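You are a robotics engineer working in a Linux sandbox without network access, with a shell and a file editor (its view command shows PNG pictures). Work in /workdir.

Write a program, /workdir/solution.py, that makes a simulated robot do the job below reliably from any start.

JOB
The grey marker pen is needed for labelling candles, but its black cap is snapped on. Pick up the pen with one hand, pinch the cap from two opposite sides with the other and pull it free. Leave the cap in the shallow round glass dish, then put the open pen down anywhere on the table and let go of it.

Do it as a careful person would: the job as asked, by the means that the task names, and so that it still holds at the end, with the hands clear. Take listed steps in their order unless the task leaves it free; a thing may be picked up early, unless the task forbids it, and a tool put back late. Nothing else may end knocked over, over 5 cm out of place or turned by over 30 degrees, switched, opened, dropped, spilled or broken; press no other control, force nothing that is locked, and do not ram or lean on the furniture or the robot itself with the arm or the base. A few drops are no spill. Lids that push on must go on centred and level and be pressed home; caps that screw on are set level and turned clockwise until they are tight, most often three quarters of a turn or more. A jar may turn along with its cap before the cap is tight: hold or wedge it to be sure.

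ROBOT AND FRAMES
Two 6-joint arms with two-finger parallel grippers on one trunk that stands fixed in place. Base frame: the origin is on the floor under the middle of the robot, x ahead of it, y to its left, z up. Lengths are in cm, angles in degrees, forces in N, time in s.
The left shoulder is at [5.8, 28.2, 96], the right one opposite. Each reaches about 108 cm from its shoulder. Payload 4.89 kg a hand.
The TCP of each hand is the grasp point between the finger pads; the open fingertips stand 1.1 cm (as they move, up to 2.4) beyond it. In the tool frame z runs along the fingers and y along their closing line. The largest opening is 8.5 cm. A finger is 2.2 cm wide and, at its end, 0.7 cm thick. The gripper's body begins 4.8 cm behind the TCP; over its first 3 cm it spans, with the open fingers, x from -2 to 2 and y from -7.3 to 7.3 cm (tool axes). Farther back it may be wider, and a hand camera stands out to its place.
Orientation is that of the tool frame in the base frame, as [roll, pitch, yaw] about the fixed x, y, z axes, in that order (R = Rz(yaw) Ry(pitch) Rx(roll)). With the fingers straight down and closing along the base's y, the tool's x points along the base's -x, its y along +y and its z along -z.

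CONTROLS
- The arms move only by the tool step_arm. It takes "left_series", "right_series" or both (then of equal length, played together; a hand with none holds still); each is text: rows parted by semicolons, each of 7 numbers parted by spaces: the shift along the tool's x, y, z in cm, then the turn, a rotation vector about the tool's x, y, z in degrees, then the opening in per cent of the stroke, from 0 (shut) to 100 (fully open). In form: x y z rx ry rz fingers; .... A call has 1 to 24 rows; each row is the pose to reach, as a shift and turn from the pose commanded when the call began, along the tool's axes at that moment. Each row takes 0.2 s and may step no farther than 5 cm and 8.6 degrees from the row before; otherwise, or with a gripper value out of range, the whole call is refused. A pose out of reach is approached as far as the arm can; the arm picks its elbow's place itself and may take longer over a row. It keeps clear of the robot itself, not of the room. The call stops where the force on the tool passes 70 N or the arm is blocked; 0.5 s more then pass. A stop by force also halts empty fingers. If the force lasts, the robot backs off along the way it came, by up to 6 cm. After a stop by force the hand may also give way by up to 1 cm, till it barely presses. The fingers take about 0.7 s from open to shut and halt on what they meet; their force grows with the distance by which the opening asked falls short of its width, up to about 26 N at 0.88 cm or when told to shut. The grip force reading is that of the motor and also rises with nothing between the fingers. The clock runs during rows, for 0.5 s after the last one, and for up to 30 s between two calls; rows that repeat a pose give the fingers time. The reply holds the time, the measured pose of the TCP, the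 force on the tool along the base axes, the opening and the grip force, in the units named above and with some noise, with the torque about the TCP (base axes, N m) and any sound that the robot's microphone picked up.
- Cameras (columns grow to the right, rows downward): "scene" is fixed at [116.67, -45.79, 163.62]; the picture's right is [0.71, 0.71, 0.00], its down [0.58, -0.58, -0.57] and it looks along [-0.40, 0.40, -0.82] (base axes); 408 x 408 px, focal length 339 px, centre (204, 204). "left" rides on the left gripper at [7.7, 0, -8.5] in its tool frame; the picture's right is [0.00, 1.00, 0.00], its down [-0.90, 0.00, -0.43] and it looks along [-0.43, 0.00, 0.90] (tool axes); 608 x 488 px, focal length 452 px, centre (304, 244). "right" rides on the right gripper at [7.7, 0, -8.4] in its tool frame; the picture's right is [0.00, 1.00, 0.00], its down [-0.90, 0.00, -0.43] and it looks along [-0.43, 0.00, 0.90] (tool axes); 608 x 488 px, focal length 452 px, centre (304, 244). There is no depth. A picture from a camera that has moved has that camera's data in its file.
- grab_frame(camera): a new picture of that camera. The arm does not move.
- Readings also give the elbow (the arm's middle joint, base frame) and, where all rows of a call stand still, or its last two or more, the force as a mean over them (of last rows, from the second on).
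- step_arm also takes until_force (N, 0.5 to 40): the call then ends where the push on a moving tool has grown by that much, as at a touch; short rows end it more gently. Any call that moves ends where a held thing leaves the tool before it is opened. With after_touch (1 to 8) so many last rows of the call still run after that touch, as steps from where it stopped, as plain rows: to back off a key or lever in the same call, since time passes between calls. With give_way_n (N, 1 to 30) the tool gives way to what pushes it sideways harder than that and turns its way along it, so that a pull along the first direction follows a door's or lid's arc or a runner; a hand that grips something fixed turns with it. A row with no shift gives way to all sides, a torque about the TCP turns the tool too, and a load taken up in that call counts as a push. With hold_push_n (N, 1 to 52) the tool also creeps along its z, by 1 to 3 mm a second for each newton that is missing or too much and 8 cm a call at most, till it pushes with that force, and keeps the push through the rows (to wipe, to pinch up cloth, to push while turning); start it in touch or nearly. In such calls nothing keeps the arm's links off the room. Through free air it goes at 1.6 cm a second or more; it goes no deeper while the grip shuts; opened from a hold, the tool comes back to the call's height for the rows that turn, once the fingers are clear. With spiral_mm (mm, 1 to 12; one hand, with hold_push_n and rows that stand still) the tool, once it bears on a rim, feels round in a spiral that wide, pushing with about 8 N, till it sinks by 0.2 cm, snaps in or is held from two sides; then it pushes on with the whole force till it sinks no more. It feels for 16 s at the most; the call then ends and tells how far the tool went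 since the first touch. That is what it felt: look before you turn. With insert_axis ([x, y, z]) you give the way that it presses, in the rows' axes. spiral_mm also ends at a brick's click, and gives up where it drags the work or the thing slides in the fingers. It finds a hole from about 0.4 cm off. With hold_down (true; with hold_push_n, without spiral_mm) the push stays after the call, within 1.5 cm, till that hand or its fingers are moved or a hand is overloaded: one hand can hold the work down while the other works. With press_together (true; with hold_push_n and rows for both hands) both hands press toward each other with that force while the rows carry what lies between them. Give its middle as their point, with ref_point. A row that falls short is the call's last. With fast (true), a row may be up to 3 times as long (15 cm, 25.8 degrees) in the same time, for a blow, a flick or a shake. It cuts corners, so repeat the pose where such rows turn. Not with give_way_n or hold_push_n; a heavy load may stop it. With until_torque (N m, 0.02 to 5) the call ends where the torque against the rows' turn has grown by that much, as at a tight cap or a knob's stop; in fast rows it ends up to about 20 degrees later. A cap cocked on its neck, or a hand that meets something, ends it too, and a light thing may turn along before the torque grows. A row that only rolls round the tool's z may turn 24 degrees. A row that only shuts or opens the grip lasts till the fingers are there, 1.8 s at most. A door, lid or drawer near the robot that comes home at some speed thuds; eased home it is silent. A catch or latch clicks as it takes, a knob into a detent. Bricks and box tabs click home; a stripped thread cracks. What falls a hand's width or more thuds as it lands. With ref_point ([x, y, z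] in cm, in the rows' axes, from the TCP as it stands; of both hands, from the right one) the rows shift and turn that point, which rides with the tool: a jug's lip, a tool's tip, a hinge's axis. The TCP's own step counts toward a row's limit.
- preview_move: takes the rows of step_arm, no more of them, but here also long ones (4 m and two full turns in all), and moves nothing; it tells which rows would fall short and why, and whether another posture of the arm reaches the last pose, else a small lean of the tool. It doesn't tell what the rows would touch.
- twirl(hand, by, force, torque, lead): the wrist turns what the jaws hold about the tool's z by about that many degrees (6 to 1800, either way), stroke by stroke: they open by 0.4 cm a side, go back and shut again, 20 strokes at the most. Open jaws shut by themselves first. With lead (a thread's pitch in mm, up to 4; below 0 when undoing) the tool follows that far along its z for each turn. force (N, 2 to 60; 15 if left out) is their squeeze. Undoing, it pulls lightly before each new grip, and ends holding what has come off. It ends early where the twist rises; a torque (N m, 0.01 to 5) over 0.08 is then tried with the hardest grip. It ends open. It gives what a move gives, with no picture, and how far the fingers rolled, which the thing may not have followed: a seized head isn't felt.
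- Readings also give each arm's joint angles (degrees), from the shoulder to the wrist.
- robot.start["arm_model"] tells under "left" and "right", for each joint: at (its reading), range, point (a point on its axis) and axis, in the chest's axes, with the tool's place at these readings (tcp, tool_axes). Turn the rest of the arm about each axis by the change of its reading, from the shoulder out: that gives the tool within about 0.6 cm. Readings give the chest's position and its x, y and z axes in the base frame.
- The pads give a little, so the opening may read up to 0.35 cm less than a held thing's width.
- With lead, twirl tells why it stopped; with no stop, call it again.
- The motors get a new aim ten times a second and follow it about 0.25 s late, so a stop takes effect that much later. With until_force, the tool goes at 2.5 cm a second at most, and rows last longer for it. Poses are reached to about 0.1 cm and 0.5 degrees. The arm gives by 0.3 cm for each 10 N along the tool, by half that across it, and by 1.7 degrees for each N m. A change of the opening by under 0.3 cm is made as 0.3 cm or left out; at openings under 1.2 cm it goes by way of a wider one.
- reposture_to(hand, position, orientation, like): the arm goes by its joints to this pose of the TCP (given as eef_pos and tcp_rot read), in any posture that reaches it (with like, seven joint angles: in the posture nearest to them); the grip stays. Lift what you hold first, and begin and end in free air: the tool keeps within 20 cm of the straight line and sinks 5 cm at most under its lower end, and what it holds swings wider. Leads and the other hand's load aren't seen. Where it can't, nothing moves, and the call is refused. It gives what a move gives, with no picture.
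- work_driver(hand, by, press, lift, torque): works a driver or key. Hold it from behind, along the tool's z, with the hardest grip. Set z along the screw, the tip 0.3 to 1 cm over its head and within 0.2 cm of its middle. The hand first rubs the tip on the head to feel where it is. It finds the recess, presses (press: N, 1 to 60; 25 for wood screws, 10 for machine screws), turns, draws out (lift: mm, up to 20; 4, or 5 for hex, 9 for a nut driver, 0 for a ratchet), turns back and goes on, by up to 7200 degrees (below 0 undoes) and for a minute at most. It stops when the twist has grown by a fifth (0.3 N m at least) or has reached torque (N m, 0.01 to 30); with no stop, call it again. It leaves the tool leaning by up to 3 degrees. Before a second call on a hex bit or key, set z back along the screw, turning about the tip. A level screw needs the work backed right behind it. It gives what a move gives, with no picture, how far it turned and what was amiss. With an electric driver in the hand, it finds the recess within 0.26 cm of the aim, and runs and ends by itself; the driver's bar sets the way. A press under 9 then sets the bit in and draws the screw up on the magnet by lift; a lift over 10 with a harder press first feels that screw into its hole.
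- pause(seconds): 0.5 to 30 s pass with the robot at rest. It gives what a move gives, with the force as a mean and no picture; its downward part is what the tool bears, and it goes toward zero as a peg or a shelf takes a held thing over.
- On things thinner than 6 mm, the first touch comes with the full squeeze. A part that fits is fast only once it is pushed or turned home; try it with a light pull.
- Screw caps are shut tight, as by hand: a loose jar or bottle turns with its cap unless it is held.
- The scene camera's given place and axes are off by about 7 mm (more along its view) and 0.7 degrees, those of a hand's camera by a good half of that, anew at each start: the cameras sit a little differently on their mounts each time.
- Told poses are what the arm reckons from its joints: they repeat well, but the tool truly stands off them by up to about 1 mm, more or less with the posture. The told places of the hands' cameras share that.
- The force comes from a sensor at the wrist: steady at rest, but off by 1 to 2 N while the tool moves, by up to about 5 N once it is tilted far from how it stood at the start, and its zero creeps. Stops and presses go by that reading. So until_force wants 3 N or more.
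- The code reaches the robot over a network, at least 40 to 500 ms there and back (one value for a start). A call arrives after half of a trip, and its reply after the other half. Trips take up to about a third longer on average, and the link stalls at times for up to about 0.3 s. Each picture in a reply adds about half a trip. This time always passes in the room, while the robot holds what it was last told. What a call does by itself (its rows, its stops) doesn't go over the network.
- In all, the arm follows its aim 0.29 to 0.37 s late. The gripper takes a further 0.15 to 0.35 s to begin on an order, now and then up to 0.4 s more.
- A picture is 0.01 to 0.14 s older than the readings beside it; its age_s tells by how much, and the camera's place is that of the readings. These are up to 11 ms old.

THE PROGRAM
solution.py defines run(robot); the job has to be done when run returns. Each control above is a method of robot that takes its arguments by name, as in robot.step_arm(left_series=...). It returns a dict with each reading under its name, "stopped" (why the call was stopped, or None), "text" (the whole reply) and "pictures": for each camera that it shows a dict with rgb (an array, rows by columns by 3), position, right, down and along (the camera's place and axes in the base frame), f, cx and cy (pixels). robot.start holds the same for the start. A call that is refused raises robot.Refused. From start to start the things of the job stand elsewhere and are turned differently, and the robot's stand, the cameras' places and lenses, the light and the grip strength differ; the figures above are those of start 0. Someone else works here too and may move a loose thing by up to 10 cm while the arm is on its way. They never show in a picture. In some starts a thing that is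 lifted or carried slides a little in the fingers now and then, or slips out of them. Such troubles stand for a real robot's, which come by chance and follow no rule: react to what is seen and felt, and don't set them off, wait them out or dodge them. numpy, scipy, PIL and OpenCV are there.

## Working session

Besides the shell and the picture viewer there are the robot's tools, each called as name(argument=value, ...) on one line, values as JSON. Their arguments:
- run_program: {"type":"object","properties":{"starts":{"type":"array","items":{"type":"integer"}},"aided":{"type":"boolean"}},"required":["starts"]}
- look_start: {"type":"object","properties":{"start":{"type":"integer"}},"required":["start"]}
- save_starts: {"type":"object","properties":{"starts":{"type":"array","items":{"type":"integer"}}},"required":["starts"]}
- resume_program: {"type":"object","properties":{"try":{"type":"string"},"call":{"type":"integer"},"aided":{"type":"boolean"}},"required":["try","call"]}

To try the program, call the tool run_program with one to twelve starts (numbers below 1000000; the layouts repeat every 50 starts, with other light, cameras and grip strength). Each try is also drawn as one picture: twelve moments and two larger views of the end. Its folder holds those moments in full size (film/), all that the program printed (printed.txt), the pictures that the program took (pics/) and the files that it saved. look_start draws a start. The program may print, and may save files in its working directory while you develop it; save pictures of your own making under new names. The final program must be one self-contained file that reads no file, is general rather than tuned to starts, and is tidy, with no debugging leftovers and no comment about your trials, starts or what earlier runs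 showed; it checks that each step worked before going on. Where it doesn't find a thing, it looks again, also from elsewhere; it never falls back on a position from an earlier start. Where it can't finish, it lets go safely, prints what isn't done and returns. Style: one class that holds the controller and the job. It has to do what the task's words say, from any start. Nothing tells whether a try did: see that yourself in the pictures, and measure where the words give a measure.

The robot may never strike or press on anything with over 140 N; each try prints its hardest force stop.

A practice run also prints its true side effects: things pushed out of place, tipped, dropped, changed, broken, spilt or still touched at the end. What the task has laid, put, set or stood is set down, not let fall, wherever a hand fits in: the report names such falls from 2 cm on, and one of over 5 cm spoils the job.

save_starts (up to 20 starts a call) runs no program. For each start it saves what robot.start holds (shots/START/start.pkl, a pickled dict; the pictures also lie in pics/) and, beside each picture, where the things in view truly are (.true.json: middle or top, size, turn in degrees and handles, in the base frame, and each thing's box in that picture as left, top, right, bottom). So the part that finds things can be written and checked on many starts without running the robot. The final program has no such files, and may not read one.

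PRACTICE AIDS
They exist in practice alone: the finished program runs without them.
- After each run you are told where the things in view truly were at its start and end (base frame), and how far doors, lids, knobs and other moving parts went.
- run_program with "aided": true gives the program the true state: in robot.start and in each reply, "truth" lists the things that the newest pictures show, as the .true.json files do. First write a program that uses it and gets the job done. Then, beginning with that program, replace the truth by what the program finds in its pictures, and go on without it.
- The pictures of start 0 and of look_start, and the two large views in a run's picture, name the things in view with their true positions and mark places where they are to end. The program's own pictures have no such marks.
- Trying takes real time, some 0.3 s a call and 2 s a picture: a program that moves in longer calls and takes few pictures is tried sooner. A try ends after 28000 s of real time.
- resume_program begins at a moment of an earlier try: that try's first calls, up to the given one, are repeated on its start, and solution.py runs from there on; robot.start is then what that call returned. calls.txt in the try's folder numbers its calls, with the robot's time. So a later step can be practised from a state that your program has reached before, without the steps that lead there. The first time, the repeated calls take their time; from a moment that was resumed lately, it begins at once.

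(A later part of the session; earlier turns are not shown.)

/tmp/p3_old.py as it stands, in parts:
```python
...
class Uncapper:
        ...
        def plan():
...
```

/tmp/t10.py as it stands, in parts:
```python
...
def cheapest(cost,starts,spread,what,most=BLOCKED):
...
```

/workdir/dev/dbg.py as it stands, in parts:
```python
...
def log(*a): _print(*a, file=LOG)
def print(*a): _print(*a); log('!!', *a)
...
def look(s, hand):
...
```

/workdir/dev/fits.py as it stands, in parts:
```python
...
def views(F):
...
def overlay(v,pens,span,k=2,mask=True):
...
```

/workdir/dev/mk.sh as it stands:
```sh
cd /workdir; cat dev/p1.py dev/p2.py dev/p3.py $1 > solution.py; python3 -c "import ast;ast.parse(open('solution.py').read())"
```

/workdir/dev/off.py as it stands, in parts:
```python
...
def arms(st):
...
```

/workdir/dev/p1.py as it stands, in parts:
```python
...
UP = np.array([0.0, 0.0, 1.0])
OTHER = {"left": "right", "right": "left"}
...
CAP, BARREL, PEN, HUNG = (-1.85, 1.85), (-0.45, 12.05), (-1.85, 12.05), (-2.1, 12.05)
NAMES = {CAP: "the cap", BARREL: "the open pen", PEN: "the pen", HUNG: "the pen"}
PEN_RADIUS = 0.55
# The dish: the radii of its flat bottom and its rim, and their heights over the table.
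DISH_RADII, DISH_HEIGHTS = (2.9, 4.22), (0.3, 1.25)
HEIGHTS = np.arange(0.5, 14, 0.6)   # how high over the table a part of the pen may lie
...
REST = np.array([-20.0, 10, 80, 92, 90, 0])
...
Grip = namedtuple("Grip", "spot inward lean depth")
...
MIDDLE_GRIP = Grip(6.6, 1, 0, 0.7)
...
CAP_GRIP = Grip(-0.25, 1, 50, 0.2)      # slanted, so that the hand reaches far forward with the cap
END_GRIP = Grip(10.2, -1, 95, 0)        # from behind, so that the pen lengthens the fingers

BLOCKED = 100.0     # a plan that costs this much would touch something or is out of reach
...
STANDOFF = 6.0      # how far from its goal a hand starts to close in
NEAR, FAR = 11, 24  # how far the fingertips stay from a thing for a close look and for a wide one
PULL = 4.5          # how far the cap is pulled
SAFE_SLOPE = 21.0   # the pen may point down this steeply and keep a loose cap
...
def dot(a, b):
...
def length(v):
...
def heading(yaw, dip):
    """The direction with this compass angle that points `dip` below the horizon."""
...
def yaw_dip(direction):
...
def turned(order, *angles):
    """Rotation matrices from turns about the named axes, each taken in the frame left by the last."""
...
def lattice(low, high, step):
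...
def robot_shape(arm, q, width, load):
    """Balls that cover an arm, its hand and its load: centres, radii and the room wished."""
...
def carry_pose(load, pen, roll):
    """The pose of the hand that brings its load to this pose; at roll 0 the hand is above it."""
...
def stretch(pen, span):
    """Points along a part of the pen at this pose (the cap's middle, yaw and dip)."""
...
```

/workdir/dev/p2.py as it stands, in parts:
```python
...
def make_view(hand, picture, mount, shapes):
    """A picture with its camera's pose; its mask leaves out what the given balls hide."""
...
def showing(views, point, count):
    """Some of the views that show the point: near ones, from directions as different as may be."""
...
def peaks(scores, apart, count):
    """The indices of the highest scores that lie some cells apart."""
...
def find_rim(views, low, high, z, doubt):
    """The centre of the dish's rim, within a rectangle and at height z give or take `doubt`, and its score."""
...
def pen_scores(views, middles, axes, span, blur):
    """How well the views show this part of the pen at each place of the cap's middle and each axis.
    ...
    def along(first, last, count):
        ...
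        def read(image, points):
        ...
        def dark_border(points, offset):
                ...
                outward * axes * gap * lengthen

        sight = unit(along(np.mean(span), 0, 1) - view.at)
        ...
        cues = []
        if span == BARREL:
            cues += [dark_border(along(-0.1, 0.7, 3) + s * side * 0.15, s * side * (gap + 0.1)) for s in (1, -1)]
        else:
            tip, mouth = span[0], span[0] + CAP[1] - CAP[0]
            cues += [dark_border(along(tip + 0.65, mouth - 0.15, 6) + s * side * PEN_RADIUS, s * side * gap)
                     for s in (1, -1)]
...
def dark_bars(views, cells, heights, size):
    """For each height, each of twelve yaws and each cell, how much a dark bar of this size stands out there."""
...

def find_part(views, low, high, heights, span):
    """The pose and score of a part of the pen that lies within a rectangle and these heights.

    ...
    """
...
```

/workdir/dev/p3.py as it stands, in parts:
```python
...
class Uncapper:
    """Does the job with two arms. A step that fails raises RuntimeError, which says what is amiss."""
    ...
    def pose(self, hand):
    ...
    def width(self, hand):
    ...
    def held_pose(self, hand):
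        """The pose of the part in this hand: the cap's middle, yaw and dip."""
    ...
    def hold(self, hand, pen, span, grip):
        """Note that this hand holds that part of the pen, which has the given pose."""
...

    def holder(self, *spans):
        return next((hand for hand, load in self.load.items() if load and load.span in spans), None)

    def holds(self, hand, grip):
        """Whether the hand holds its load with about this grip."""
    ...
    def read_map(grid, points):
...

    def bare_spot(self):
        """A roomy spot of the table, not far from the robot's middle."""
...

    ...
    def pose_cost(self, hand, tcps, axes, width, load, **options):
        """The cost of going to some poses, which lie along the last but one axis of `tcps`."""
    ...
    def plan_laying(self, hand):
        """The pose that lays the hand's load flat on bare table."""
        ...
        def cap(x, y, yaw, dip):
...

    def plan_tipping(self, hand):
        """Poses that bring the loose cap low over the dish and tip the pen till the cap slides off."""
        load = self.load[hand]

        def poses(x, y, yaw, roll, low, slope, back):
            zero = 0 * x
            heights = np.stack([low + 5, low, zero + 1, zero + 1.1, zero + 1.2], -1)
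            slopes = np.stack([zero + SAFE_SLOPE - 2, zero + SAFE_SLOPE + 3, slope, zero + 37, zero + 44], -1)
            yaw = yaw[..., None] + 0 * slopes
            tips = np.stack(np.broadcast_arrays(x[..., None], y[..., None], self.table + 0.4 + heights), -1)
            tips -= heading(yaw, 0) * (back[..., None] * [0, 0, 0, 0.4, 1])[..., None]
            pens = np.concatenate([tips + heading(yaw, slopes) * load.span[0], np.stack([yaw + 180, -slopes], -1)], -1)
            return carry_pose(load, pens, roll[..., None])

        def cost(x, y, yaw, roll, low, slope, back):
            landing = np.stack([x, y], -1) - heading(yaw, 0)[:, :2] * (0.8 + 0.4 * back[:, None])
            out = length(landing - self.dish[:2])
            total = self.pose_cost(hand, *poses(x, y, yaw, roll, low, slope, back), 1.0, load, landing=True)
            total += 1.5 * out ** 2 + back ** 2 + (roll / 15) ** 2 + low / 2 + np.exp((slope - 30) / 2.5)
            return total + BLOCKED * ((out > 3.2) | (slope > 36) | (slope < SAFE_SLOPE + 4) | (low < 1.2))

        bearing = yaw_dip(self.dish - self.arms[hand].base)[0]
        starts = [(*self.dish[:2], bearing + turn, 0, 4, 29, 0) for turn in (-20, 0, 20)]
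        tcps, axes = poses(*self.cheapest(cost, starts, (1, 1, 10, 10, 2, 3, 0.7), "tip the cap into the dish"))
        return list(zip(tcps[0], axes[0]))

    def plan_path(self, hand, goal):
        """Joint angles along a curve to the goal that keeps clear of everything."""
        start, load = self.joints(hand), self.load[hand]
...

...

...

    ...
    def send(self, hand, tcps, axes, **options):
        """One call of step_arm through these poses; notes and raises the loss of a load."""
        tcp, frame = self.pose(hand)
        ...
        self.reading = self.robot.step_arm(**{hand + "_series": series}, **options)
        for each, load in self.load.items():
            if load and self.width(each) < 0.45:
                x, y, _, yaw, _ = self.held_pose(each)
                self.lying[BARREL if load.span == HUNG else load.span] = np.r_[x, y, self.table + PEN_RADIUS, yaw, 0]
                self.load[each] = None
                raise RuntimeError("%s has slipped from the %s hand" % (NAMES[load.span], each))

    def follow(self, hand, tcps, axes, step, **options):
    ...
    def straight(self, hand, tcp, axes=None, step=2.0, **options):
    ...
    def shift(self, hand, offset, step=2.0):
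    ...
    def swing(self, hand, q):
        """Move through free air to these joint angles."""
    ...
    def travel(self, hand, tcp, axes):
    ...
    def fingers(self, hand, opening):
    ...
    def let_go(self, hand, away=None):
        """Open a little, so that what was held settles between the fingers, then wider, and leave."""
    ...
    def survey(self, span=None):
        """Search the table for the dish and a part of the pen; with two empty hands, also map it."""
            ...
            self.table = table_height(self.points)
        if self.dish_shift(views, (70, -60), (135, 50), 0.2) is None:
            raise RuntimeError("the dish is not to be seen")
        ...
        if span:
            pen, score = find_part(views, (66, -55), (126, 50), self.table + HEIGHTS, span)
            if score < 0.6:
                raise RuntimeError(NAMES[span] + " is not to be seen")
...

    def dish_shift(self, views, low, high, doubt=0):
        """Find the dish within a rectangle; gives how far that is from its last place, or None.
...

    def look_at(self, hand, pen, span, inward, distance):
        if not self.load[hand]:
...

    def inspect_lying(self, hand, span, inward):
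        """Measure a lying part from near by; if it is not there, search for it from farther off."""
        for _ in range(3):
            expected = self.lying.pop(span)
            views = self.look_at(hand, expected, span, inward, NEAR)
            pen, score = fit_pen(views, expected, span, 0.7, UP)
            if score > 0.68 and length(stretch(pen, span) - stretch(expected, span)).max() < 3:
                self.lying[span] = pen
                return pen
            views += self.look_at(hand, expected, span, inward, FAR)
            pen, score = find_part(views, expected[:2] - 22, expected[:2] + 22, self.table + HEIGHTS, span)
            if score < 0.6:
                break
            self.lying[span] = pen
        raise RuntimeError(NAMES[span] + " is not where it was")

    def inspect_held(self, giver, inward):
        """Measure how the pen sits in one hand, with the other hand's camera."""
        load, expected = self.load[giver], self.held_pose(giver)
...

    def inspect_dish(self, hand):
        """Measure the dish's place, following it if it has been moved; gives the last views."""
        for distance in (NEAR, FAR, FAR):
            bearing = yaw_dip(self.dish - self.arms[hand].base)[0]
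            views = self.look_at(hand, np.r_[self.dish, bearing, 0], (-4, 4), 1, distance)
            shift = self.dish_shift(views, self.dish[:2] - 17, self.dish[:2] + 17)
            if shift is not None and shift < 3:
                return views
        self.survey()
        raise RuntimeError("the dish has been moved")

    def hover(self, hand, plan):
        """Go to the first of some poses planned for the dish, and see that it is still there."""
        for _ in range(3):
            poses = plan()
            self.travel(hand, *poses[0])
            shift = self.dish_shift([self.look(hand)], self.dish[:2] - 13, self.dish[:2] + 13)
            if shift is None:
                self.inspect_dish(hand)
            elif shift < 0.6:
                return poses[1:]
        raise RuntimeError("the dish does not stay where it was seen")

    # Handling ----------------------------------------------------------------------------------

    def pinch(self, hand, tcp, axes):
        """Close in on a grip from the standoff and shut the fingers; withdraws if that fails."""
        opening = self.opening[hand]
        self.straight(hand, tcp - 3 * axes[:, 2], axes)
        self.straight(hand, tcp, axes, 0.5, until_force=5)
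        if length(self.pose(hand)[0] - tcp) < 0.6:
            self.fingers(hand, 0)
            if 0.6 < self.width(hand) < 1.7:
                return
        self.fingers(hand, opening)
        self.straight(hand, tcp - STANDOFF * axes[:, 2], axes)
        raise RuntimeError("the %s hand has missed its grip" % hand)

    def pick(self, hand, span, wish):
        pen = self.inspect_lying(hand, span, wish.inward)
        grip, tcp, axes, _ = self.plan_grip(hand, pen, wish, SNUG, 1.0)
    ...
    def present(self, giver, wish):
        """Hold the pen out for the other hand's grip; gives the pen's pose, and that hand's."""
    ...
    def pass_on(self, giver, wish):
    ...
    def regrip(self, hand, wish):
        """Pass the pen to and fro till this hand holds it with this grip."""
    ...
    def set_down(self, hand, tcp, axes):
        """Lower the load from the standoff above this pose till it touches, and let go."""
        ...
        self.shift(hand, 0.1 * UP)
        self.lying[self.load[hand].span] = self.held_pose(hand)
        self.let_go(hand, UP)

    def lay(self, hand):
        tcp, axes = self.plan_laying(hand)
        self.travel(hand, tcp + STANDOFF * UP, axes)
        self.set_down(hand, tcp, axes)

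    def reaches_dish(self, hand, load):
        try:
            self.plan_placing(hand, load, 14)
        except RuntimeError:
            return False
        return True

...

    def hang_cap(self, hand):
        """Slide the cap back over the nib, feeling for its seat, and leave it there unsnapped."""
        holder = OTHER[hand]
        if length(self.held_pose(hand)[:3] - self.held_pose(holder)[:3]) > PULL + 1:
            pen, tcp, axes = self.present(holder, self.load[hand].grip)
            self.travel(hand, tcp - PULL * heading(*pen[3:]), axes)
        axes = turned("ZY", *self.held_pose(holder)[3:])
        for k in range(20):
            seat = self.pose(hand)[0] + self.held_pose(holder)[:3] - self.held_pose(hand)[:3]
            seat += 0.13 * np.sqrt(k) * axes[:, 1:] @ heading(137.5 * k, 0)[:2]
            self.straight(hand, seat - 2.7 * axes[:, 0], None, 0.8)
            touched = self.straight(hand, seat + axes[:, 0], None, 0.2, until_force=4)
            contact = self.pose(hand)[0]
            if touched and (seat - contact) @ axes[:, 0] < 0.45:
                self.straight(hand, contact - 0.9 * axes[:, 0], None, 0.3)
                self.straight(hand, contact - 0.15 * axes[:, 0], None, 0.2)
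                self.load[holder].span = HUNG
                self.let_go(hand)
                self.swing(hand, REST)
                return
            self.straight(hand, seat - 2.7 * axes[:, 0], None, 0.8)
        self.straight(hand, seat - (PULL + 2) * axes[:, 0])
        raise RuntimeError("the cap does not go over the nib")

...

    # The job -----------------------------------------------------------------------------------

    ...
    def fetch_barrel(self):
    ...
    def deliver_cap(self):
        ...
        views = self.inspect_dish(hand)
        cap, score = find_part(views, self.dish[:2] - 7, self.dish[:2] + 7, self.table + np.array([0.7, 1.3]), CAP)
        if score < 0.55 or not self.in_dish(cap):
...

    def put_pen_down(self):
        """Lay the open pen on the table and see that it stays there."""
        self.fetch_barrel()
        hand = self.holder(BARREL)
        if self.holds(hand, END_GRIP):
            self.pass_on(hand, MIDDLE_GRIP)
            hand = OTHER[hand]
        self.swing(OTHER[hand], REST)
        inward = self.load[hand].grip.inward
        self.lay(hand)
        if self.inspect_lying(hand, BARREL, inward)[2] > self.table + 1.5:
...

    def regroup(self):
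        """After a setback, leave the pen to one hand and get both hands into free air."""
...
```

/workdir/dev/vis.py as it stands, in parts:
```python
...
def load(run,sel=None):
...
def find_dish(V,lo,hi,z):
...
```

```bash
cd /workdir && python3 - <<'EOF'
s=open('dev/p2.py').read()
i=s.index('def find_part(')
s=s[:i]+'''def find_part(views, low, high, heights, span, bonus):
    """The pose and score of a part of the pen that lies within a rectangle and these heights.

    Dark bars the size of the cap, or of the nib, tell where to try; `bonus` favours likely places.
    """
    size, middle, least = ((1.1, 0.3), 0.35, 0.08) if span == BARREL else ((3.2, 0.8), 0, 0.3)
    cells, yaws, guesses = lattice(low, high, 0.25), np.arange(0, 360, 3), []
    bars = dark_bars(views, cells, heights, size)
    for index in peaks(bars.max((0, 1)) - least, 4, 100):
        spot = np.r_[cells[index], heights[bars[(..., *index)].max(1).argmax()]]
        near, pens = showing(views, spot, 8), np.c_[spot - middle * heading(yaws, 0), yaws, 0 * yaws]
        if len(near) >= 2:
            scores = pen_scores(near, pens[:, :3], heading(yaws, 0), span, 0.3) + bonus(pens, span)
            guesses.append((scores.max(), near, pens[scores.argmax()]))
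    guesses.sort(key=lambda guess: -guess[0])
    fits = [fit_pen(near, pen, span, 0.4, UP) for _, near, pen in guesses[:5]]
    return max(((pen, score + bonus(pen, span)) for pen, score in fits), key=lambda fit: fit[1], default=(None, 0.0))
'''
open('dev/p2.py','w').write(s)
EOF
cat > /tmp/v.py <<'EOF'
exec(open('dev/fits.py').read()); exec(open('dev/p3.py').read())
_fp=fit_pen; ALL=[]
def fit_pen(*a):
    r=_fp(*a); ALL.append((r[0],r[1]+bonus(r[0],a[2]))); return r
def bonus(pens,span):
    points=stretch(pens,span)
    return 0.15*((Uncapper.read_map(BARE,points)>0.5)&(points[...,2]<77.4)).mean(-1)
for run in sys.argv[2:]:
  FF=fits(run); M={}
  BARE=pickle.load(open(f'runs/{run}/map1.pkl','rb'))[2]
  for f in FF:
    if f.n>100:
        for n,h,m,q in f.vs: M.setdefault(h,m)
  for f in FF:
    if f.name!='find_part': continue
    if f.n<100: f.vs=[(n,h,M.get(h,m),q) for n,h,m,q in f.vs]
    V=views(f)
    for span in ([f.args[-1]] if sys.argv[1]=='own' else [CAP] if len(V)>2 else []):
      ALL.clear(); t=time.time(); r=find_part(V,*f.args[:3],span,bonus)
      T=f.seen.get('marker cap' if span!=BARREL else 'marker pen')
      print(run,f.n,NAMES[span],len(V),'old %.2f'%f.res[1],'new',r[0],'%.2f'%r[1],'true',T and T[1],'others',[(tuple(np.round(a[0][:3]).astype(int).tolist()),round(a[1].item(),2)) for a in sorted(ALL,key=lambda a:-a[1])[1:3]],'%.0fs'%(time.time()-t),flush=True)
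EOF
(python3 /tmp/v.py own 026_start1 020_start6 > /tmp/o1 2>&1 & (python3 /tmp/v.py own 026_start0 026_start6; python3 /tmp/v.py cap 026_start1 020_start6) > /tmp/o2 2>&1; wait); cat /tmp/o1 /tmp/o2
```

```text
026_start1 96 the pen 44 old 0.77 new [101.92   7.96  85.14 -89.52  -0.  ] 0.83 true [101.9   8.   85. ] others [((110, -53, 86), 0.53), ((106, -32, 76), 0.5)] 11s
026_start1 158 the cap 2 old 0.86 new [115.95  -1.36  77.23   8.14   1.19] 0.94 true [116.   -1.3  77.1] others [] 0s
026_start1 191 the open pen 4 old 0.57 new [89.79 15.22 76.42 88.79  0.55] 0.89 true [89.9 21.2 76.5] others [((114, 20, 84), 0.63), ((109, 25, 85), 0.58)] 3s
026_start1 287 the open pen 44 old 0.57 new [89.87 15.4  76.45 91.15  0.01] 0.69 true [89.9 21.2 76.5] others [((125, 43, 76), 0.6), ((115, -38, 79), 0.54)] 11s
026_start1 385 the open pen 44 old 0.61 new [89.9  15.39 76.4  91.18  0.  ] 0.68 true [89.9 21.2 76.5] others [((112, -51, 86), 0.63), ((108, -41, 78), 0.62)] 10s
026_start1 398 the open pen 4 old 0.55 new [126.37 -59.43  76.68   1.85   0.  ] 0.68 true [89.9 21.2 76.5] others [((94, -28, 88), 0.65), ((139, -60, 76), 0.65)] 3s
026_start1 494 the open pen 44 old 0.54 new [89.86 15.37 76.5  91.76 -0.04] 0.70 true [89.9 21.2 76.5] others [((112, -52, 86), 0.6), ((107, -41, 79), 0.59)] 11s
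026_start1 592 the open pen 44 old 0.58 new [89.86 15.46 76.52 88.35  0.01] 0.74 true [89.9 21.2 76.5] others [((113, -51, 86), 0.62), ((125, 43, 76), 0.59)] 11s
026_start1 690 the open pen 44 old 0.61 new [89.89 15.37 76.41 91.16  0.  ] 0.68 true [89.9 21.2 76.5] others [((117, -38, 79), 0.63), ((108, -41, 78), 0.61)] 11s
026_start1 703 the open pen 4 old 0.56 new [139.5  -59.74  76.47 179.32  -0.03] 0.67 true [89.9 21.2 76.5] others [((132, -43, 86), 0.62), ((128, -58, 80), 0.54)] 3s
020_start6 96 the pen 44 old 0.76 new [101.92   7.93  85.15 -89.38  -0.01] 0.80 true [101.9   8.   85. ] others [((111, -52, 87), 0.57), ((116, -37, 79), 0.52)] 9s
020_start6 133 the pen 2 old 0.26 new [79.14 16.73 76.98 29.    0.02] 0.45 true [95.1 25.7 76.5] others [] 0s
020_start6 230 the pen 44 old 0.70 new [  95.18   25.52   76.43 -153.39   -0.  ] 0.89 true [95.1 25.7 76.5] others [((124, 43, 76), 0.53), ((106, -32, 76), 0.51)] 9s
026_start0 96 the pen 44 old 0.74 new [ 96.78  13.03  84.98 -89.35  -0.01] 0.75 true [96.9 13.  85. ] others [((125, 35, 77), 0.54), ((104, -36, 78), 0.54)] 11s
026_start0 185 the cap 2 old 0.85 new [115.19 -17.57  77.2   19.61   7.7 ] 0.96 true [115.3 -17.6  77.1] others [] 0s
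026_start6 96 the pen 44 old 0.79 new [101.92   7.92  85.18 -89.53   0.  ] 0.79 true [101.9   8.   85. ] others [((116, -37, 79), 0.53), ((109, -41, 78), 0.5)] 10s
026_start1 96 the cap 44 old 0.77 new [101.92   7.89  85.04  86.93  -0.  ] 0.73 true [101.9   8.   85. ] others [((124, -35, 85), 0.65), ((110, -14, 87), 0.61)] 5s
026_start1 191 the cap 4 old 0.57 new [ 82.38  37.59  76.32 112.33  -0.03] 0.73 true [116.   -1.3  77.1] others [((110, 29, 83), 0.7), ((112, 28, 82), 0.65)] 1s
026_start1 287 the cap 44 old 0.57 new [ 116.09   -1.29   77.2  -171.     -0.  ] 0.94 true [116.   -1.3  77.1] others [((124, -35, 85), 0.64), ((110, -14, 87), 0.63)] 6s
026_start1 385 the cap 44 old 0.61 new [ 116.08   -1.33   77.25 -171.38   -0.01] 0.95 true [116.   -1.3  77.1] others [((124, -36, 85), 0.67), ((110, -14, 87), 0.63)] 5s
026_start1 398 the cap 4 old 0.55 new [ 109.7   -53.64   86.54 -128.94    0.  ] 0.66 true [116.   -1.3  77.1] others [((109, -54, 86), 0.55), ((106, -32, 76), 0.55)] 1s
026_start1 494 the cap 44 old 0.54 new [ 116.03   -1.35   77.3  -171.66   -0.01] 0.93 true [116.   -1.3  77.1] others [((124, -35, 86), 0.66), ((112, 28, 82), 0.6)] 5s
026_start1 592 the cap 44 old 0.58 new [116.03  -1.32  77.2    8.18   0.  ] 0.92 true [116.   -1.3  77.1] others [((124, -35, 86), 0.68), ((111, -14, 86), 0.64)] 6s
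026_start1 690 the cap 44 old 0.61 new [ 116.09   -1.3    77.21 -171.14    0.01] 0.95 true [116.   -1.3  77.1] others [((124, -35, 86), 0.67), ((111, -16, 86), 0.61)] 5s
026_start1 703 the cap 4 old 0.56 new [ 109.56  -53.69   86.66 -133.     -0.01] 0.67 true [116.   -1.3  77.1] others [((138, -60, 77), 0.67), ((110, -55, 86), 0.6)] 1s
020_start6 96 the cap 44 old 0.76 new [101.91   7.85  85.07  87.07  -0.  ] 0.70 true [101.9   8.   85. ] others [((124, -35, 86), 0.69), ((110, -14, 87), 0.62)] 5s
020_start6 230 the cap 44 old 0.70 new [95.06 25.46 76.48 27.29  0.01] 0.80 true [95.1 25.7 76.5] others [((124, -35, 85), 0.68), ((110, -14, 87), 0.64)] 5s
```

```bash
cd /workdir && python3 - <<'EOF'
def rep(s,a,b):
    assert s.count(a)==1,(s.count(a),a); return s.replace(a,b)
s=open('dev/p2.py').read()
s=rep(s,'''            cues += [dark_border(along(-0.1, 0.7, 3) + s * side * 0.15, s * side * (gap + 0.1)) for s in (1, -1)]
''','''            cues += [dark_border(along(-0.1, 0.7, 3) + s * side * 0.15, s * side * (gap + 0.1)) for s in (1, -1)]
            neck = along(NECK, NECK, 1) + axes * slant * lengthen * np.where(slant > 0, 0.17, 0.42)
            cues.append(dark_border(neck, axes * gap * lengthen))
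''')
open('dev/p2.py','w').write(s)
s=open('dev/p1.py').read()
s=rep(s,'PEN_RADIUS = 0.55\n','PEN_RADIUS = 0.55\nNECK = 0.9          # where the nib comes out of the neck\n')
s=rep(s,'Grip(10.2, -1, 95, 0) ','Grip(10.4, -1, 95, 0) ')
open('dev/p1.py','w').write(s)

s=open('dev/p3.py').read()
# bonus + search
s=rep(s,'''    def bare_spot(self):''','''    def novelty(self, pen, span):
        """A bonus for the match of a part that lies where the table was bare, as nothing else does."""
        if self.bare is None:
            return 0
        points = stretch(pen, span)
        return 0.15 * ((self.read_map(self.bare, points) > 0.5) & (points[..., 2] < self.table + 1.4)).mean(-1)

    def bare_spot(self):''')
s=rep(s,'''            pen, score = find_part(views, (66, -55), (126, 50), self.table + HEIGHTS, span)
            if score < 0.6:''','''            pen, score = find_part(views, (66, -55), (126, 50), self.table + HEIGHTS, span, self.novelty)
            if score < 0.62:''')
i,j=s.index('    def dish_shift('),s.index('    def look_at(')
s=s[:i]+'''    def find_dish(self, views, low, high, doubt=0):
        """Note the dish's place if it shows within this rectangle; gives whether it does."""
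        z = self.table + DISH_HEIGHTS[1] if doubt else self.dish[2]
        dish, score = find_rim(views, low, high, z, doubt)
        if score > 0.38:
            self.dish = dish
        return score > 0.38

'''+s[j:]
s=rep(s,'if self.dish_shift(views, (70, -60), (135, 50), 0.2) is None:','if not self.find_dish(views, (70, -60), (135, 50), 0.2):')
i,j=s.index('    def inspect_lying('),s.index('    def inspect_held(')
s=s[:i]+'''    def inspect_lying(self, hand, span, inward):
        """Measure a lying part from near by; if it is not there, search for it from farther off."""
        for _ in range(3):
            expected = self.lying.pop(span)
            views = self.look_at(hand, expected, span, inward, NEAR)
            pen, score = fit_pen(views, expected, span, 0.7, UP)
            if score + self.novelty(pen, span) > 0.72 and length(stretch(pen, span) - stretch(expected, span)).max() < 3:
                self.lying[span] = pen
                return pen
            views += self.look_at(hand, expected, span, inward, FAR)
            middle = stretch(expected, span).mean(0)[:2]
            pen, score = find_part(views, middle - 22, middle + 22, self.table + HEIGHTS, span, self.novelty)
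            if score < 0.7:
                break
            self.lying[span] = pen
        raise RuntimeError(NAMES[span] + " is not where it was")

'''+s[j:]
i,j=s.index('    def inspect_dish('),s.index('    # Handling ---')
s=s[:i]+'''    def inspect_dish(self, hand):
        """Measure the dish's place, following it if it has been moved; gives the last views."""
        for distance in (NEAR, FAR, FAR):
            place, bearing = self.dish, yaw_dip(self.dish - self.arms[hand].base)[0]
            views = self.look_at(hand, np.r_[place, bearing, 0], (-4, 4), 1, distance)
            if self.find_dish(views, place[:2] - 17, place[:2] + 17) and length(self.dish - place) < 3:
                return views
        self.survey()
        raise RuntimeError("the dish has been moved")

    def hover(self, hand, plan):
        """Go to the first of some poses planned for the dish, see that it is still there, and give the rest.

        Where the hand's own fingers hide the dish, the other hand looks.
        """
        for _ in range(3):
            place, poses = self.dish, plan()
            self.travel(hand, *poses[0])
            if not self.find_dish([self.look(hand)], place[:2] - 13, place[:2] + 13):
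                self.inspect_dish(OTHER[hand])
                self.swing(OTHER[hand], REST)
            if length(self.dish - place) < 0.5:
                return poses[1:]
        raise RuntimeError("the dish does not stay where it was seen")

    def sight_seat(self, hand):
        """Where the hand must go to seat its cap, as its camera shows the cap's mouth and the pen's neck.

        The camera cannot tell how high they are: both are taken to be level with the cap as it was gripped.
        """
        view, (tcp, axes), cap = self.look(hand), self.pose(hand), self.held_pose(hand)
        axis, places = heading(*cap[3:]), []
        normal = np.cross(axis, axes[:, 1])
        for each, spot in ((OTHER[hand], NECK), (hand, CAP[1])):
            part = fit_pen([view], self.held_pose(each), self.load[each].span, 0.5, axes[:, 1])[0]
            sight = part[:3] + spot * heading(*part[3:]) - view.at
            places.append(sight * dot(cap[:3] - view.at, normal) / dot(sight, normal) - spot * axis)
        return tcp + places[0] - places[1]

'''+s[j:]
# set down
s=rep(s,'''        self.lying[self.load[hand].span] = self.held_pose(hand)
        self.let_go(hand, UP)
''','''        self.note_fall(hand, self.load[hand].span)
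        self.let_go(hand, UP)
''')
s=rep(s,'''    def holder(self, *spans):''','''    def note_fall(self, hand, span):
        """Note that this part of the hand's load now lies under where it was held."""
        x, y, _, yaw, _ = self.held_pose(hand)
        self.lying[span] = np.r_[x, y, self.table + PEN_RADIUS, yaw, 0]

    def holder(self, *spans):''')
s=rep(s,'''        for each, load in self.load.items():
            if load and self.width(each) < 0.45:
                x, y, _, yaw, _ = self.held_pose(each)
                self.lying[BARREL if load.span == HUNG else load.span] = np.r_[x, y, self.table + PEN_RADIUS, yaw, 0]
                self.load[each] = None
                raise RuntimeError("%s has slipped from the %s hand" % (NAMES[load.span], each))
''','''        self.check_loads()

    def check_loads(self):
        """Note and raise the loss of a load: the fingers have shut, or a loose cap is heard to land."""
        for hand, load in self.load.items():
            slipped = load and self.width(hand) < 0.45
            if load and load.span == HUNG and (slipped or "thud" in self.reading["text"]):
                self.note_fall(hand, CAP)
                load.span = BARREL
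                if not slipped:
                    raise RuntimeError("the cap has fallen off the nib")
            if slipped:
                self.note_fall(hand, load.span)
                self.load[hand] = None
                raise RuntimeError("%s has slipped from the %s hand" % (NAMES[load.span], hand))
''')
s=rep(s,'''"""One call of step_arm through these poses; notes and raises the loss of a load."""''','''"""One call of step_arm through these poses."""''')
i,j=s.index('    def hang_cap('),s.index('    # The job ---')
s=s[:i]+'''    def hang_cap(self, hand):
        """Slide the cap back over the nib, feeling for its seat, and leave it there unsnapped."""
        holder = OTHER[hand]
        if length(self.held_pose(hand)[:3] - self.held_pose(holder)[:3]) > PULL + 1:
            pen, tcp, axes = self.present(holder, self.load[hand].grip)
            self.travel(hand, tcp - PULL * heading(*pen[3:]), axes)
        axis, seat = heading(*self.held_pose(holder)[3:]), self.sight_seat(hand)
        across = np.cross(axis, self.pose(hand)[1][:, 1])
        for rise in (0, 0.25, -0.25, 0.5, -0.5, 0.75, -0.75, 0.12, -0.12, 0.37, -0.37):
            start = self.pose(hand)[0]
            self.straight(hand, seat - 2.8 * axis + (rise - dot(seat - level, across)) * across, None, 0.8)
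        raise RuntimeError("the cap does not go over the nib")

    def tip_cap(self):
        """Carry the loose cap to the dish on the nib, and let it slide off onto the bottom."""
        self.regrip("right", END_GRIP)
        for tcp, axes in self.hover("right", lambda: self.plan_tipping("right")):
            self.straight("right", tcp, axes, 0.8)
        self.load["right"].span = BARREL
        self.shift("right", 3 * heading(*self.held_pose("right")[3:]))
        self.shift("right", STANDOFF * UP)

'''+s[j:]
s=rep(s,'self.table + np.array([0.7, 1.3]), CAP)','self.table + np.array([0.7, 1.3]), CAP, self.novelty)')
open('dev/p3.py','w').write(s)
EOF
cat > dev/x.py <<'EOF'

RESUME[:] = ['026_start6', 138]
def act(u):
    hand, holder = 'left', 'right'
    A = turned("ZY", *u.held_pose(holder)[3:]); ax = A[:, 0]; seat = u.pose(hand)[0] + u.held_pose(holder)[:3] - u.held_pose(hand)[:3]
    y = u.pose(hand)[1][:, 1]; A = np.column_stack([ax, y, np.cross(ax, y)])
    for off in ((-4.5, 0, 0), (-3.3, 0, 0), (-2.8, 0, 0), (-3.3, .2, 0), (-3.3, -.2, 0), (-3.3, 0, .4), (-3.3, 0, -.4), (-1.5, 0, 0), (-0.9, 0, 0), (-.4, 0, 0)):
        u.straight(hand, seat + A @ off, None, 0.5)
        log('SEAT', off, (u.pose(hand)[0] - seat) @ A, (u.sight_seat(hand) - seat) @ A)
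ACT[0] = act
EOF
sh dev/mk.sh "dev/dbg.py dev/x.py"
```

```text
(no output)
```

resume_program(try="026_start6", call=138, aided=true)

```text
start 6: the program ran to its end; ended at 252 s after 21 calls; force stops 0; side effects: marker is still touched; marker/cap is still touched; picture: runs/032_start6/film.png
truly, at the start (base frame, cm): marker pen middle [102.0, 2.2, 85.0], turned 0.0 degrees; glass dish middle [120.5, -2.2, 76.7], turned 165.0 degrees; round scale tare key middle [86.4, -27.7, 77.8], slid to -0.0 (shut 0.0, open 0.1); round scale power key middle [86.2, -36.2, 77.8], slid to -0.0 (shut 0.0, open 0.1)
truly, at the end (base frame, cm): marker pen middle [92.0, 20.3, 94.4], turned 0.0 degrees; glass dish middle [120.5, -2.2, 76.7], turned 165.0 degrees; marker cap middle [95.6, 25.3, 93.5], turned 4.0 degrees; wooden pot middle [111.1, 28.4, 79.0], turned -90.0 degrees; candle middle [102.0, 3.0, 80.3], turned -90.0 degrees; small clear jar middle [113.2, 16.2, 80.3], turned -90.0 degrees; hot plate plug middle [104.7, 48.0, 83.8], turned 90.0 degrees; white candle jar middle [121.4, 13.5, 81.1], turned -90.0 degrees; tall steel jug middle [95.7, -13.6, 82.1], turned -29.0 degrees; hot plate cord middle [119.2, 45.4, 76.8]; wick holder middle [110.6, -14.7, 86.5], turned -78.0 degrees; wick middle [110.5, -14.5, 84.5], turned -90.0 degrees; grey candle jar middle [110.5, -14.5, 81.1], turned -90.0 degrees; wick holder middle [132.0, 30.0, 76.4], turned 0.0 degrees; black box lid middle [135.6, 17.6, 79.6], turned -88.0 degrees; black box middle [135.6, 17.6, 77.9], turned -88.0 degrees
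truly, parts that move: round scale tare key slides from 0 (shut) to 1 (open) mm: -0 at the start, -0 to -0 on the way, -0 at the end; round scale power key slides from 0 (shut) to 1 (open) mm: -0 at the start, -0 to -0 on the way, -0 at the end
end calls 159 t 251 cpu 2
```

```bash
cd /workdir && grep -v truth runs/032_start6/log.txt | cut -c1-160
```

```text
   fit_pen [  96.     24.86   92.04 -127.84  -12.93] 0.56  | pen al -0.63 ac 1.01 yaw -40 dip -6
   fit_pen [  98.61   28.77   91.84 -111.37   32.41] 0.69  | cap al 0.24 ac 1.21 yaw -24 dip 39
SEAT (-4.5, 0, 0) [-4.54  0.06 -0.03] [-0.34  0.01 -0.02]
   fit_pen [  95.9    24.99   92.71 -129.4   -17.61] 0.71  | pen al -0.53 ac 0.24 yaw -40 dip -11
   fit_pen [  97.9    27.7    92.08 -112.65   29.61] 0.68  | cap al 0.14 ac 1.19 yaw -26 dip 37
SEAT (-3.3, 0, 0) [-3.25 -0.03 -0.01] [-0.4  -0.08 -0.  ]
   fit_pen [  95.9    25.01   92.67 -130.09  -19.4 ] 0.75  | pen al -0.54 ac 0.40 yaw -41 dip -12
   fit_pen [  97.59   27.43   92.13 -112.23   30.39] 0.71  | cap al 0.13 ac 1.29 yaw -25 dip 37
SEAT (-2.8, 0, 0) [-2.8   0.04 -0.07] [-0.32 -0.07 -0.06]
   fit_pen [  96.87   24.95   90.3  -128.85  -15.97] 0.73  | pen al -1.75 ac 2.28 yaw -40 dip -9
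   fit_pen [  97.73   27.89   91.95 -115.59   22.38] 0.71  | cap al -0.01 ac 1.24 yaw -29 dip 29
SEAT (-3.3, 0.2, 0) [-3.28  0.27  0.02] [-0.37  0.02  0.02]
   fit_pen [  96.26   24.98   91.83 -128.51  -15.47] 0.70  | pen al -0.97 ac 0.90 yaw -40 dip -8
   fit_pen [  98.11   27.65   92.02 -115.04   23.9 ] 0.70  | cap al 0.08 ac 1.25 yaw -28 dip 31
SEAT (-3.3, -0.2, 0) [-3.3  -0.23  0.11] [-0.4  -0.13  0.12]
   fit_pen [  95.76   24.97   92.92 -131.19  -22.36] 0.69  | pen al -0.30 ac 0.94 yaw -42 dip -15
   fit_pen [ 97.14  27.14  93.01 -84.11  62.29] 0.65  | cap al -0.12 ac 0.52 yaw 3 dip 69
SEAT (-3.3, 0, 0.4) [-3.35  0.04  0.34] [-0.33 -0.01  0.35]
   fit_pen [  97.96   24.85   87.47 -132.84  -24.03] 0.74  | pen al -3.77 ac 3.56 yaw -44 dip -17
   fit_pen [  97.86   27.86   92.48 -116.93   18.98] 0.69  | cap al -0.13 ac 1.27 yaw -30 dip 26
SEAT (-3.3, 0, -0.4) [-3.21  0.04 -0.43] [-0.19  0.05 -0.42]
   fit_pen [  95.91   25.29   92.75 -125.95  -12.39] 0.70  | pen al -0.74 ac 0.35 yaw -36 dip -5
   fit_pen [  96.94   26.38   92.33 -117.2    18.11] 0.71  | cap al -0.13 ac 1.17 yaw -30 dip 25
SEAT (-1.5, 0, 0) [-1.55 -0.06  0.01] [-0.46 -0.    0.01]
   fit_pen [  96.55   25.43   91.4  -127.02  -12.15] 0.73  | pen al -1.51 ac 1.59 yaw -37 dip -5
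   fit_pen [  96.89   26.25   92.37 -128.06  -13.83] 0.65  | cap al -1.26 ac 0.87 yaw -42 dip -7
SEAT (-0.9, 0, 0) [-0.92  0.02  0.03] [0.49 0.16 0.04]
   fit_pen [  96.64   25.14   90.82 -127.53  -13.36] 0.74  | pen al -1.51 ac 2.08 yaw -38 dip -6
   fit_pen [  96.98   25.99   91.85 -124.16   -6.17] 0.66  | cap al -1.52 ac 1.68 yaw -38 dip 1
SEAT (-0.4, 0, 0) [-0.38  0.03 -0.03] [ 0.89  0.19 -0.02]
!! end calls 159 t 251 cpu 2
```

```bash
cd /workdir && cat > /tmp/v.py <<'EOF'
exec(open('dev/fits.py').read())
FF=fits('032_start6'); P=sorted(glob.glob('runs/032_start6/pics/*left.png')); ims=[]
for k in range(0,len(FF),2):
    n,h,m,q=FF[k].vs[0]; f=P[k//2]; j=json.load(open(f[:-4]+'.json')); j['rgb']=cv2.imread(f)[...,::-1].copy()
    v=make_view(h,j,m,[robot_shape(FF[k].A[x],*q[x],None) for x in OTHER]); v.rgb=j['rgb']
    closing=FF[k].args[3]; out=[]; pens=[]
    for F in FF[k:k+2]:
        part,span=F.args[:2]; axis=heading(*part[3:])
        S=lattice((-1.5,-0.5),(1.5,0.5),0.03).reshape(-1,2); shifts=S@np.array([axis,closing])
        sc=sum(pen_scores([v],part[:3]+shifts,np.tile(axis,(len(S),1)),span,b) for b in (0.06,0.15))/2; out+=[S[sc.argmax()],round(sc.max(),2)]; pens.append((np.r_[part[:3]+shifts[sc.argmax()],part[3:]],span))
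    print(out,out[0]-out[2])
    if k in (2,14):
        ims.append(overlay(v,[(pens[0][0],(0,0,255))],BARREL,2)[:800,400:800]); ims.append(overlay(v,[(pens[1][0],(0,0,255))],CAP,2)[:800,400:800])
cv2.imwrite('/tmp/m.png',np.hstack(ims))
EOF
python3 /tmp/v.py
```

```text
[array([-0.06, -0.05]), np.float64(0.55), array([ 0.03, -0.05]), np.float64(0.66)] [-0.09  0.  ]
[array([-0.09, -0.05]), np.float64(0.64), array([ 0.06, -0.05]), np.float64(0.66)] [-0.15  0.  ]
[array([-0.12,  0.01]), np.float64(0.68), array([ 0.  , -0.02]), np.float64(0.66)] [-0.12  0.03]
[array([-0.09, -0.08]), np.float64(0.64), array([ 0.06, -0.08]), np.float64(0.66)] [-0.15  0.  ]
[array([-0.09, -0.08]), np.float64(0.64), array([ 0.03, -0.05]), np.float64(0.66)] [-0.12 -0.03]
[array([-0.09, -0.08]), np.float64(0.63), array([ 0.06, -0.08]), np.float64(0.66)] [-0.15  0.  ]
[array([-0.12, -0.05]), np.float64(0.64), array([ 0.03, -0.05]), np.float64(0.66)] [-0.15  0.  ]
[array([-0.12,  0.01]), np.float64(0.7), array([ 0.03, -0.05]), np.float64(0.67)] [-0.15  0.06]
[array([-0.03,  0.01]), np.float64(0.68), array([ 0.09, -0.05]), np.float64(0.46)] [-0.12  0.06]
[array([0.39, 0.01]), np.float64(0.64), array([ 0.03, -0.05]), np.float64(0.48)] [0.36 0.06]
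```

View /tmp/m.png

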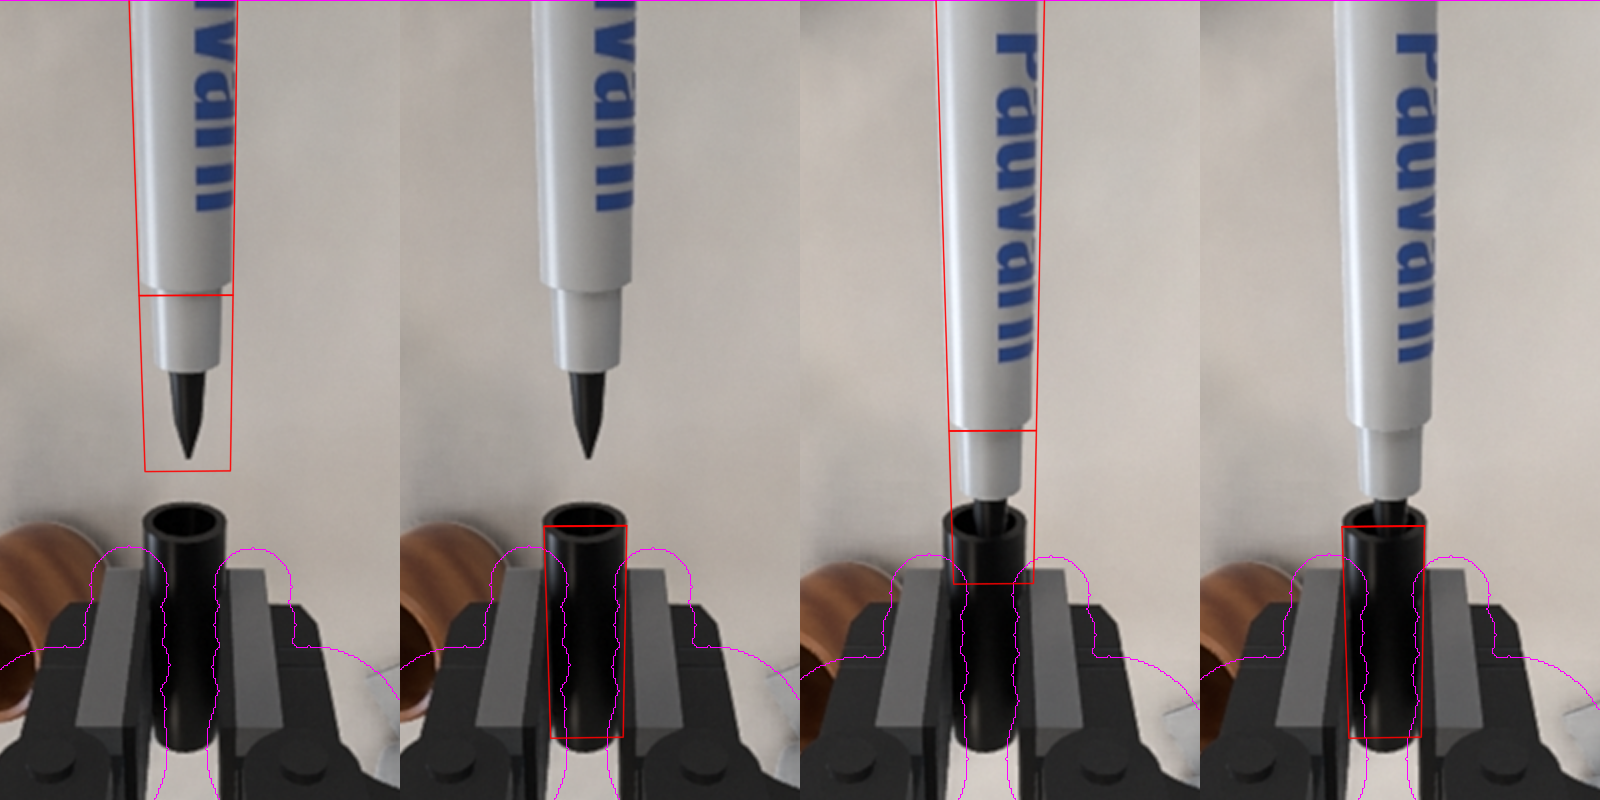

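```bash
cd /workdir && python3 - <<'EOF'
def rep(s,a,b):
    assert s.count(a)==1,(s.count(a),a); return s.replace(a,b)
s=open('dev/p3.py').read()
i,j=s.index('    def sight_seat('),s.index('    # Handling ---')
s=s[:i]+'''    def sight_seat(self, hand):
        """Where the hand must go to seat its cap, as its camera shows cap and pen; it cannot tell their heights."""
        view, (tcp, axes) = self.look(hand), self.pose(hand)
        for each, load in self.load.items():
            part = self.held_pose(each)
            axis = heading(*part[3:])
            middles = part[:3] + lattice((-1.5, -0.5), (1.5, 0.5), 0.03).reshape(-1, 2) @ [axis, axes[:, 1]]
            scores = sum(pen_scores([view], middles, axis + 0 * middles, load.span, blur) for blur in (0.06, 0.15))
            self.hold(each, np.r_[middles[scores.argmax()], part[3:]], load.span, load.grip)
        return tcp + self.held_pose(OTHER[hand])[:3] - self.held_pose(hand)[:3]

'''+s[j:]
i,j=s.index('    def hang_cap('),s.index('    def tip_cap(')
s=s[:i]+'''    def thread(self, hand, axis):
        """Try to slide the cap over the pen's neck, up to its seat; gives whether it got there.

        A dry run comes first: it must meet nothing, and push neither part back in the fingers.
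        """
        seat = self.sight_seat(hand)
        self.straight(hand, seat - 2.8 * axis, None, 0.8)
        if self.straight(hand, seat - 0.15 * axis, None, 0.15, until_force=4):
            return False
        self.straight(hand, seat - 1.7 * axis, None, 0.5)
        if length(self.sight_seat(hand) - seat) > 0.25:
            return False
        touched = self.straight(hand, seat + 0.9 * axis, None, 0.15, until_force=4)
        return touched and abs(dot(self.pose(hand)[0] - seat, axis)) < 0.5

    def hang_cap(self, hand):
        """Slide the cap back over the nib, trying higher and lower if need be, and leave it there unsnapped."""
        holder = OTHER[hand]
        if length(self.held_pose(hand)[:3] - self.held_pose(holder)[:3]) > PULL + 1:
            pen, tcp, axes = self.present(holder, self.load[hand].grip)
            self.travel(hand, tcp - PULL * heading(*pen[3:]), axes)
        axis = heading(*self.held_pose(holder)[3:])
        across = np.cross(axis, self.pose(hand)[1][:, 1]) @ self.pose(holder)[1]
        for rise in np.diff([0, 0, 1, -1, 2, -2, 0, 3, -3, 4, -4, 5, -5, 0]):
            self.load[holder].at += 0.25 * rise * across
            if self.thread(hand, axis):
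                self.shift(hand, -0.6 * axis, 0.3)
                self.shift(hand, 0.4 * axis, 0.3)
                self.load[holder].span = HUNG
                self.let_go(hand)
                self.swing(hand, REST)
                return
            self.shift(hand, -3 * axis, 0.8)
        self.shift(hand, -4 * axis)
        raise RuntimeError("the cap does not go over the nib")

'''+s[j:]
i,j=s.index('    def plan_tipping('),s.index('    def plan_path(')
s=s[:i]+'''    def plan_tipping(self, hand):
        """Poses that bring the loose cap low over the dish and tip the pen till the cap slides off."""
        load = self.load[hand]

        def poses(x, y, yaw, roll, low, slope, steep, back):
            zero = 0 * x
            heights = np.stack([low + 5, low, zero + 1, zero + 1.1, zero + 1.2], -1)
            slopes = np.stack([zero + SAFE_SLOPE - 2, zero + SAFE_SLOPE + 3, slope, (slope + steep) / 2, steep], -1)
            yaw = yaw[..., None] + 0 * slopes
            tips = np.stack(np.broadcast_arrays(x[..., None], y[..., None], self.table + 0.4 + heights), -1)
            tips -= heading(yaw, 0) * (back[..., None] * [0, 0, 0, 0.4, 1])[..., None]
            pens = np.concatenate([tips + heading(yaw, slopes) * load.span[0], np.stack([yaw + 180, -slopes], -1)], -1)
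            return carry_pose(load, pens, roll[..., None])

        def cost(x, y, yaw, roll, low, slope, steep, back):
            landing = np.stack([x, y], -1) - heading(yaw, 0)[:, :2] * (0.8 + 0.4 * back[:, None])
            out = length(landing - self.dish[:2])
            total = self.pose_cost(hand, *poses(x, y, yaw, roll, low, slope, steep, back), 1.0, load, landing=True)
            total += 1.5 * out ** 2 + back ** 2 + (roll / 15) ** 2 + low / 2
            total += np.exp((slope - 30) / 2.5) + ((steep - 44) / 3) ** 2
            return total + BLOCKED * ((out > 3.2) | (slope < SAFE_SLOPE + 4) | (steep < 35) | (low < 1.2))

        bearing = yaw_dip(self.dish - self.arms[hand].base)[0]
        starts = [(*self.dish[:2], bearing + turn, 0, 4, 29, 42, 0) for turn in (-20, 0, 20)]
        tcps, axes = poses(*self.cheapest(cost, starts, (1, 1, 10, 10, 2, 3, 3, 0.7), "tip the cap into the dish"))
        return list(zip(tcps[0], axes[0]))

'''+s[j:]
# lay handles the end grip
s=rep(s,'''    def lay(self, hand):
        tcp, axes = self.plan_laying(hand)
        self.travel(hand, tcp + STANDOFF * UP, axes)
        self.set_down(hand, tcp, axes)
''','''    def lay(self, hand):
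        """Lay the load on bare table; a pen held from behind changes hands first. Gives the hand that did it."""
        if self.holds(hand, END_GRIP):
            self.pass_on(hand, MIDDLE_GRIP)
            hand = OTHER[hand]
        self.swing(OTHER[hand], REST)
        tcp, axes = self.plan_laying(hand)
        self.travel(hand, tcp + STANDOFF * UP, axes)
        self.set_down(hand, tcp, axes)
        return hand
''')
i,j=s.index('    def put_pen_down('),s.index('    def regroup(')
s=s[:i]+'''    def put_pen_down(self):
        """Lay the open pen on the table and see that it stays there."""
        self.fetch_barrel()
        hand = self.lay(self.holder(BARREL))
        inward = np.sign(dot(heading(*self.lying[BARREL][3:]), self.pose(hand)[1][:, 0]))
        if self.inspect_lying(hand, BARREL, int(inward))[2] > self.table + 1.5:
            raise RuntimeError("the open pen does not lie on the table")
        self.swing(hand, REST)

'''+s[j:]
open('dev/p3.py','w').write(s)
EOF
sed -i 's/for spot,lean in .*:/for spot,lean in ((10.4,95),(10.4,100),(10.7,95)):/' /tmp/t10.py
(python3 /tmp/t10.py 026_start6 026_start0 > /tmp/o1 & python3 /tmp/t10.py 020_start9 026_start1 > /tmp/o2; wait); cat /tmp/o1 /tmp/o2
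```

```text
026_start6 [120.5   -2.2   77.25]
right 10.4 95 36.4 [118.93  -2.73   6.07  11.61   5.21  34.05  39.17   0.83]
right 10.4 100 49.8 [118.88  -2.8    6.62  12.02   7.39  35.19  39.92   0.86]
right 10.7 95 32.9 [119.17  -2.48   6.37  11.53   5.12  33.89  39.22   0.89]
left 10.4 95 42.6 [118.64  -1.02 -25.52  17.95   5.78  34.48  37.36   0.51]
left 10.4 100 146.3 [118.4    0.42 -33.08  -1.44   4.71  34.14  39.58   0.57]
left 10.7 95 37.9 [118.65  -1.44 -24.44  -2.66   5.02  34.96  39.05   0.71]
026_start0 [117.   -17.2   77.25]
right 10.4 95 7.1 [117.43 -17.09  16.61   3.9    4.02  29.34  43.2    0.1 ]
right 10.4 100 10.2 [117.46 -17.11  16.16   5.     6.11  31.96  43.9   -0.09]
right 10.7 95 6.8 [117.48 -17.08  16.71   3.87   3.95  29.22  43.42   0.05]
left 10.4 95 682.7 [105.07 -22.3  -18.05   3.2    8.43  40.16  40.39   0.15]
left 10.4 100 346.8 [106.46 -19.49  -4.51 -54.97   9.65  33.62  34.5    0.06]
left 10.7 95 394.8 [105.73 -19.92  -9.96 -99.69   6.04  35.36  34.25  -1.22]
020_start9 [119.    -0.2   77.25]
right 10.4 95 23.2 [118.81   0.04  14.34  -8.28   6.2   33.26  40.04   1.18]
right 10.4 100 28.3 [118.47   0.54  14.57  -7.99   7.35  34.24  40.27   0.75]
right 10.7 95 21.4 [119.11   0.12  14.3   -8.35   6.14  32.96  40.06   1.26]
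left 10.4 95 19.6 [118.68   0.59 -33.63   1.07   3.31  32.2   39.4    1.12]
left 10.4 100 21.7 [118.49   0.93 -33.77  -1.35   4.66  33.04  40.72   0.8 ]
left 10.7 95 17.6 [118.78   0.44 -33.87   1.1    3.23  31.9   39.55   1.09]
026_start1 [117.8   -1.2   77.25]
right 10.4 95 19.6 [118.08  -1.17  10.02  10.94   5.21  33.88  41.46   0.66]
right 10.4 100 23.3 [117.59  -1.09   7.95 -30.14   4.2   32.44  41.06   0.89]
right 10.7 95 18.3 [118.16  -1.11   9.52  11.72   4.91  33.69  41.62   0.63]
left 10.4 95 19.8 [117.8   -0.69 -35.8    1.77   3.63  33.56  39.91   1.05]
left 10.4 100 21.9 [117.17   0.03 -39.38   0.12   4.55  32.02  40.82   0.67]
left 10.7 95 17.8 [117.93  -0.86 -35.7    1.67   3.61  33.27  40.09   1.03]
```

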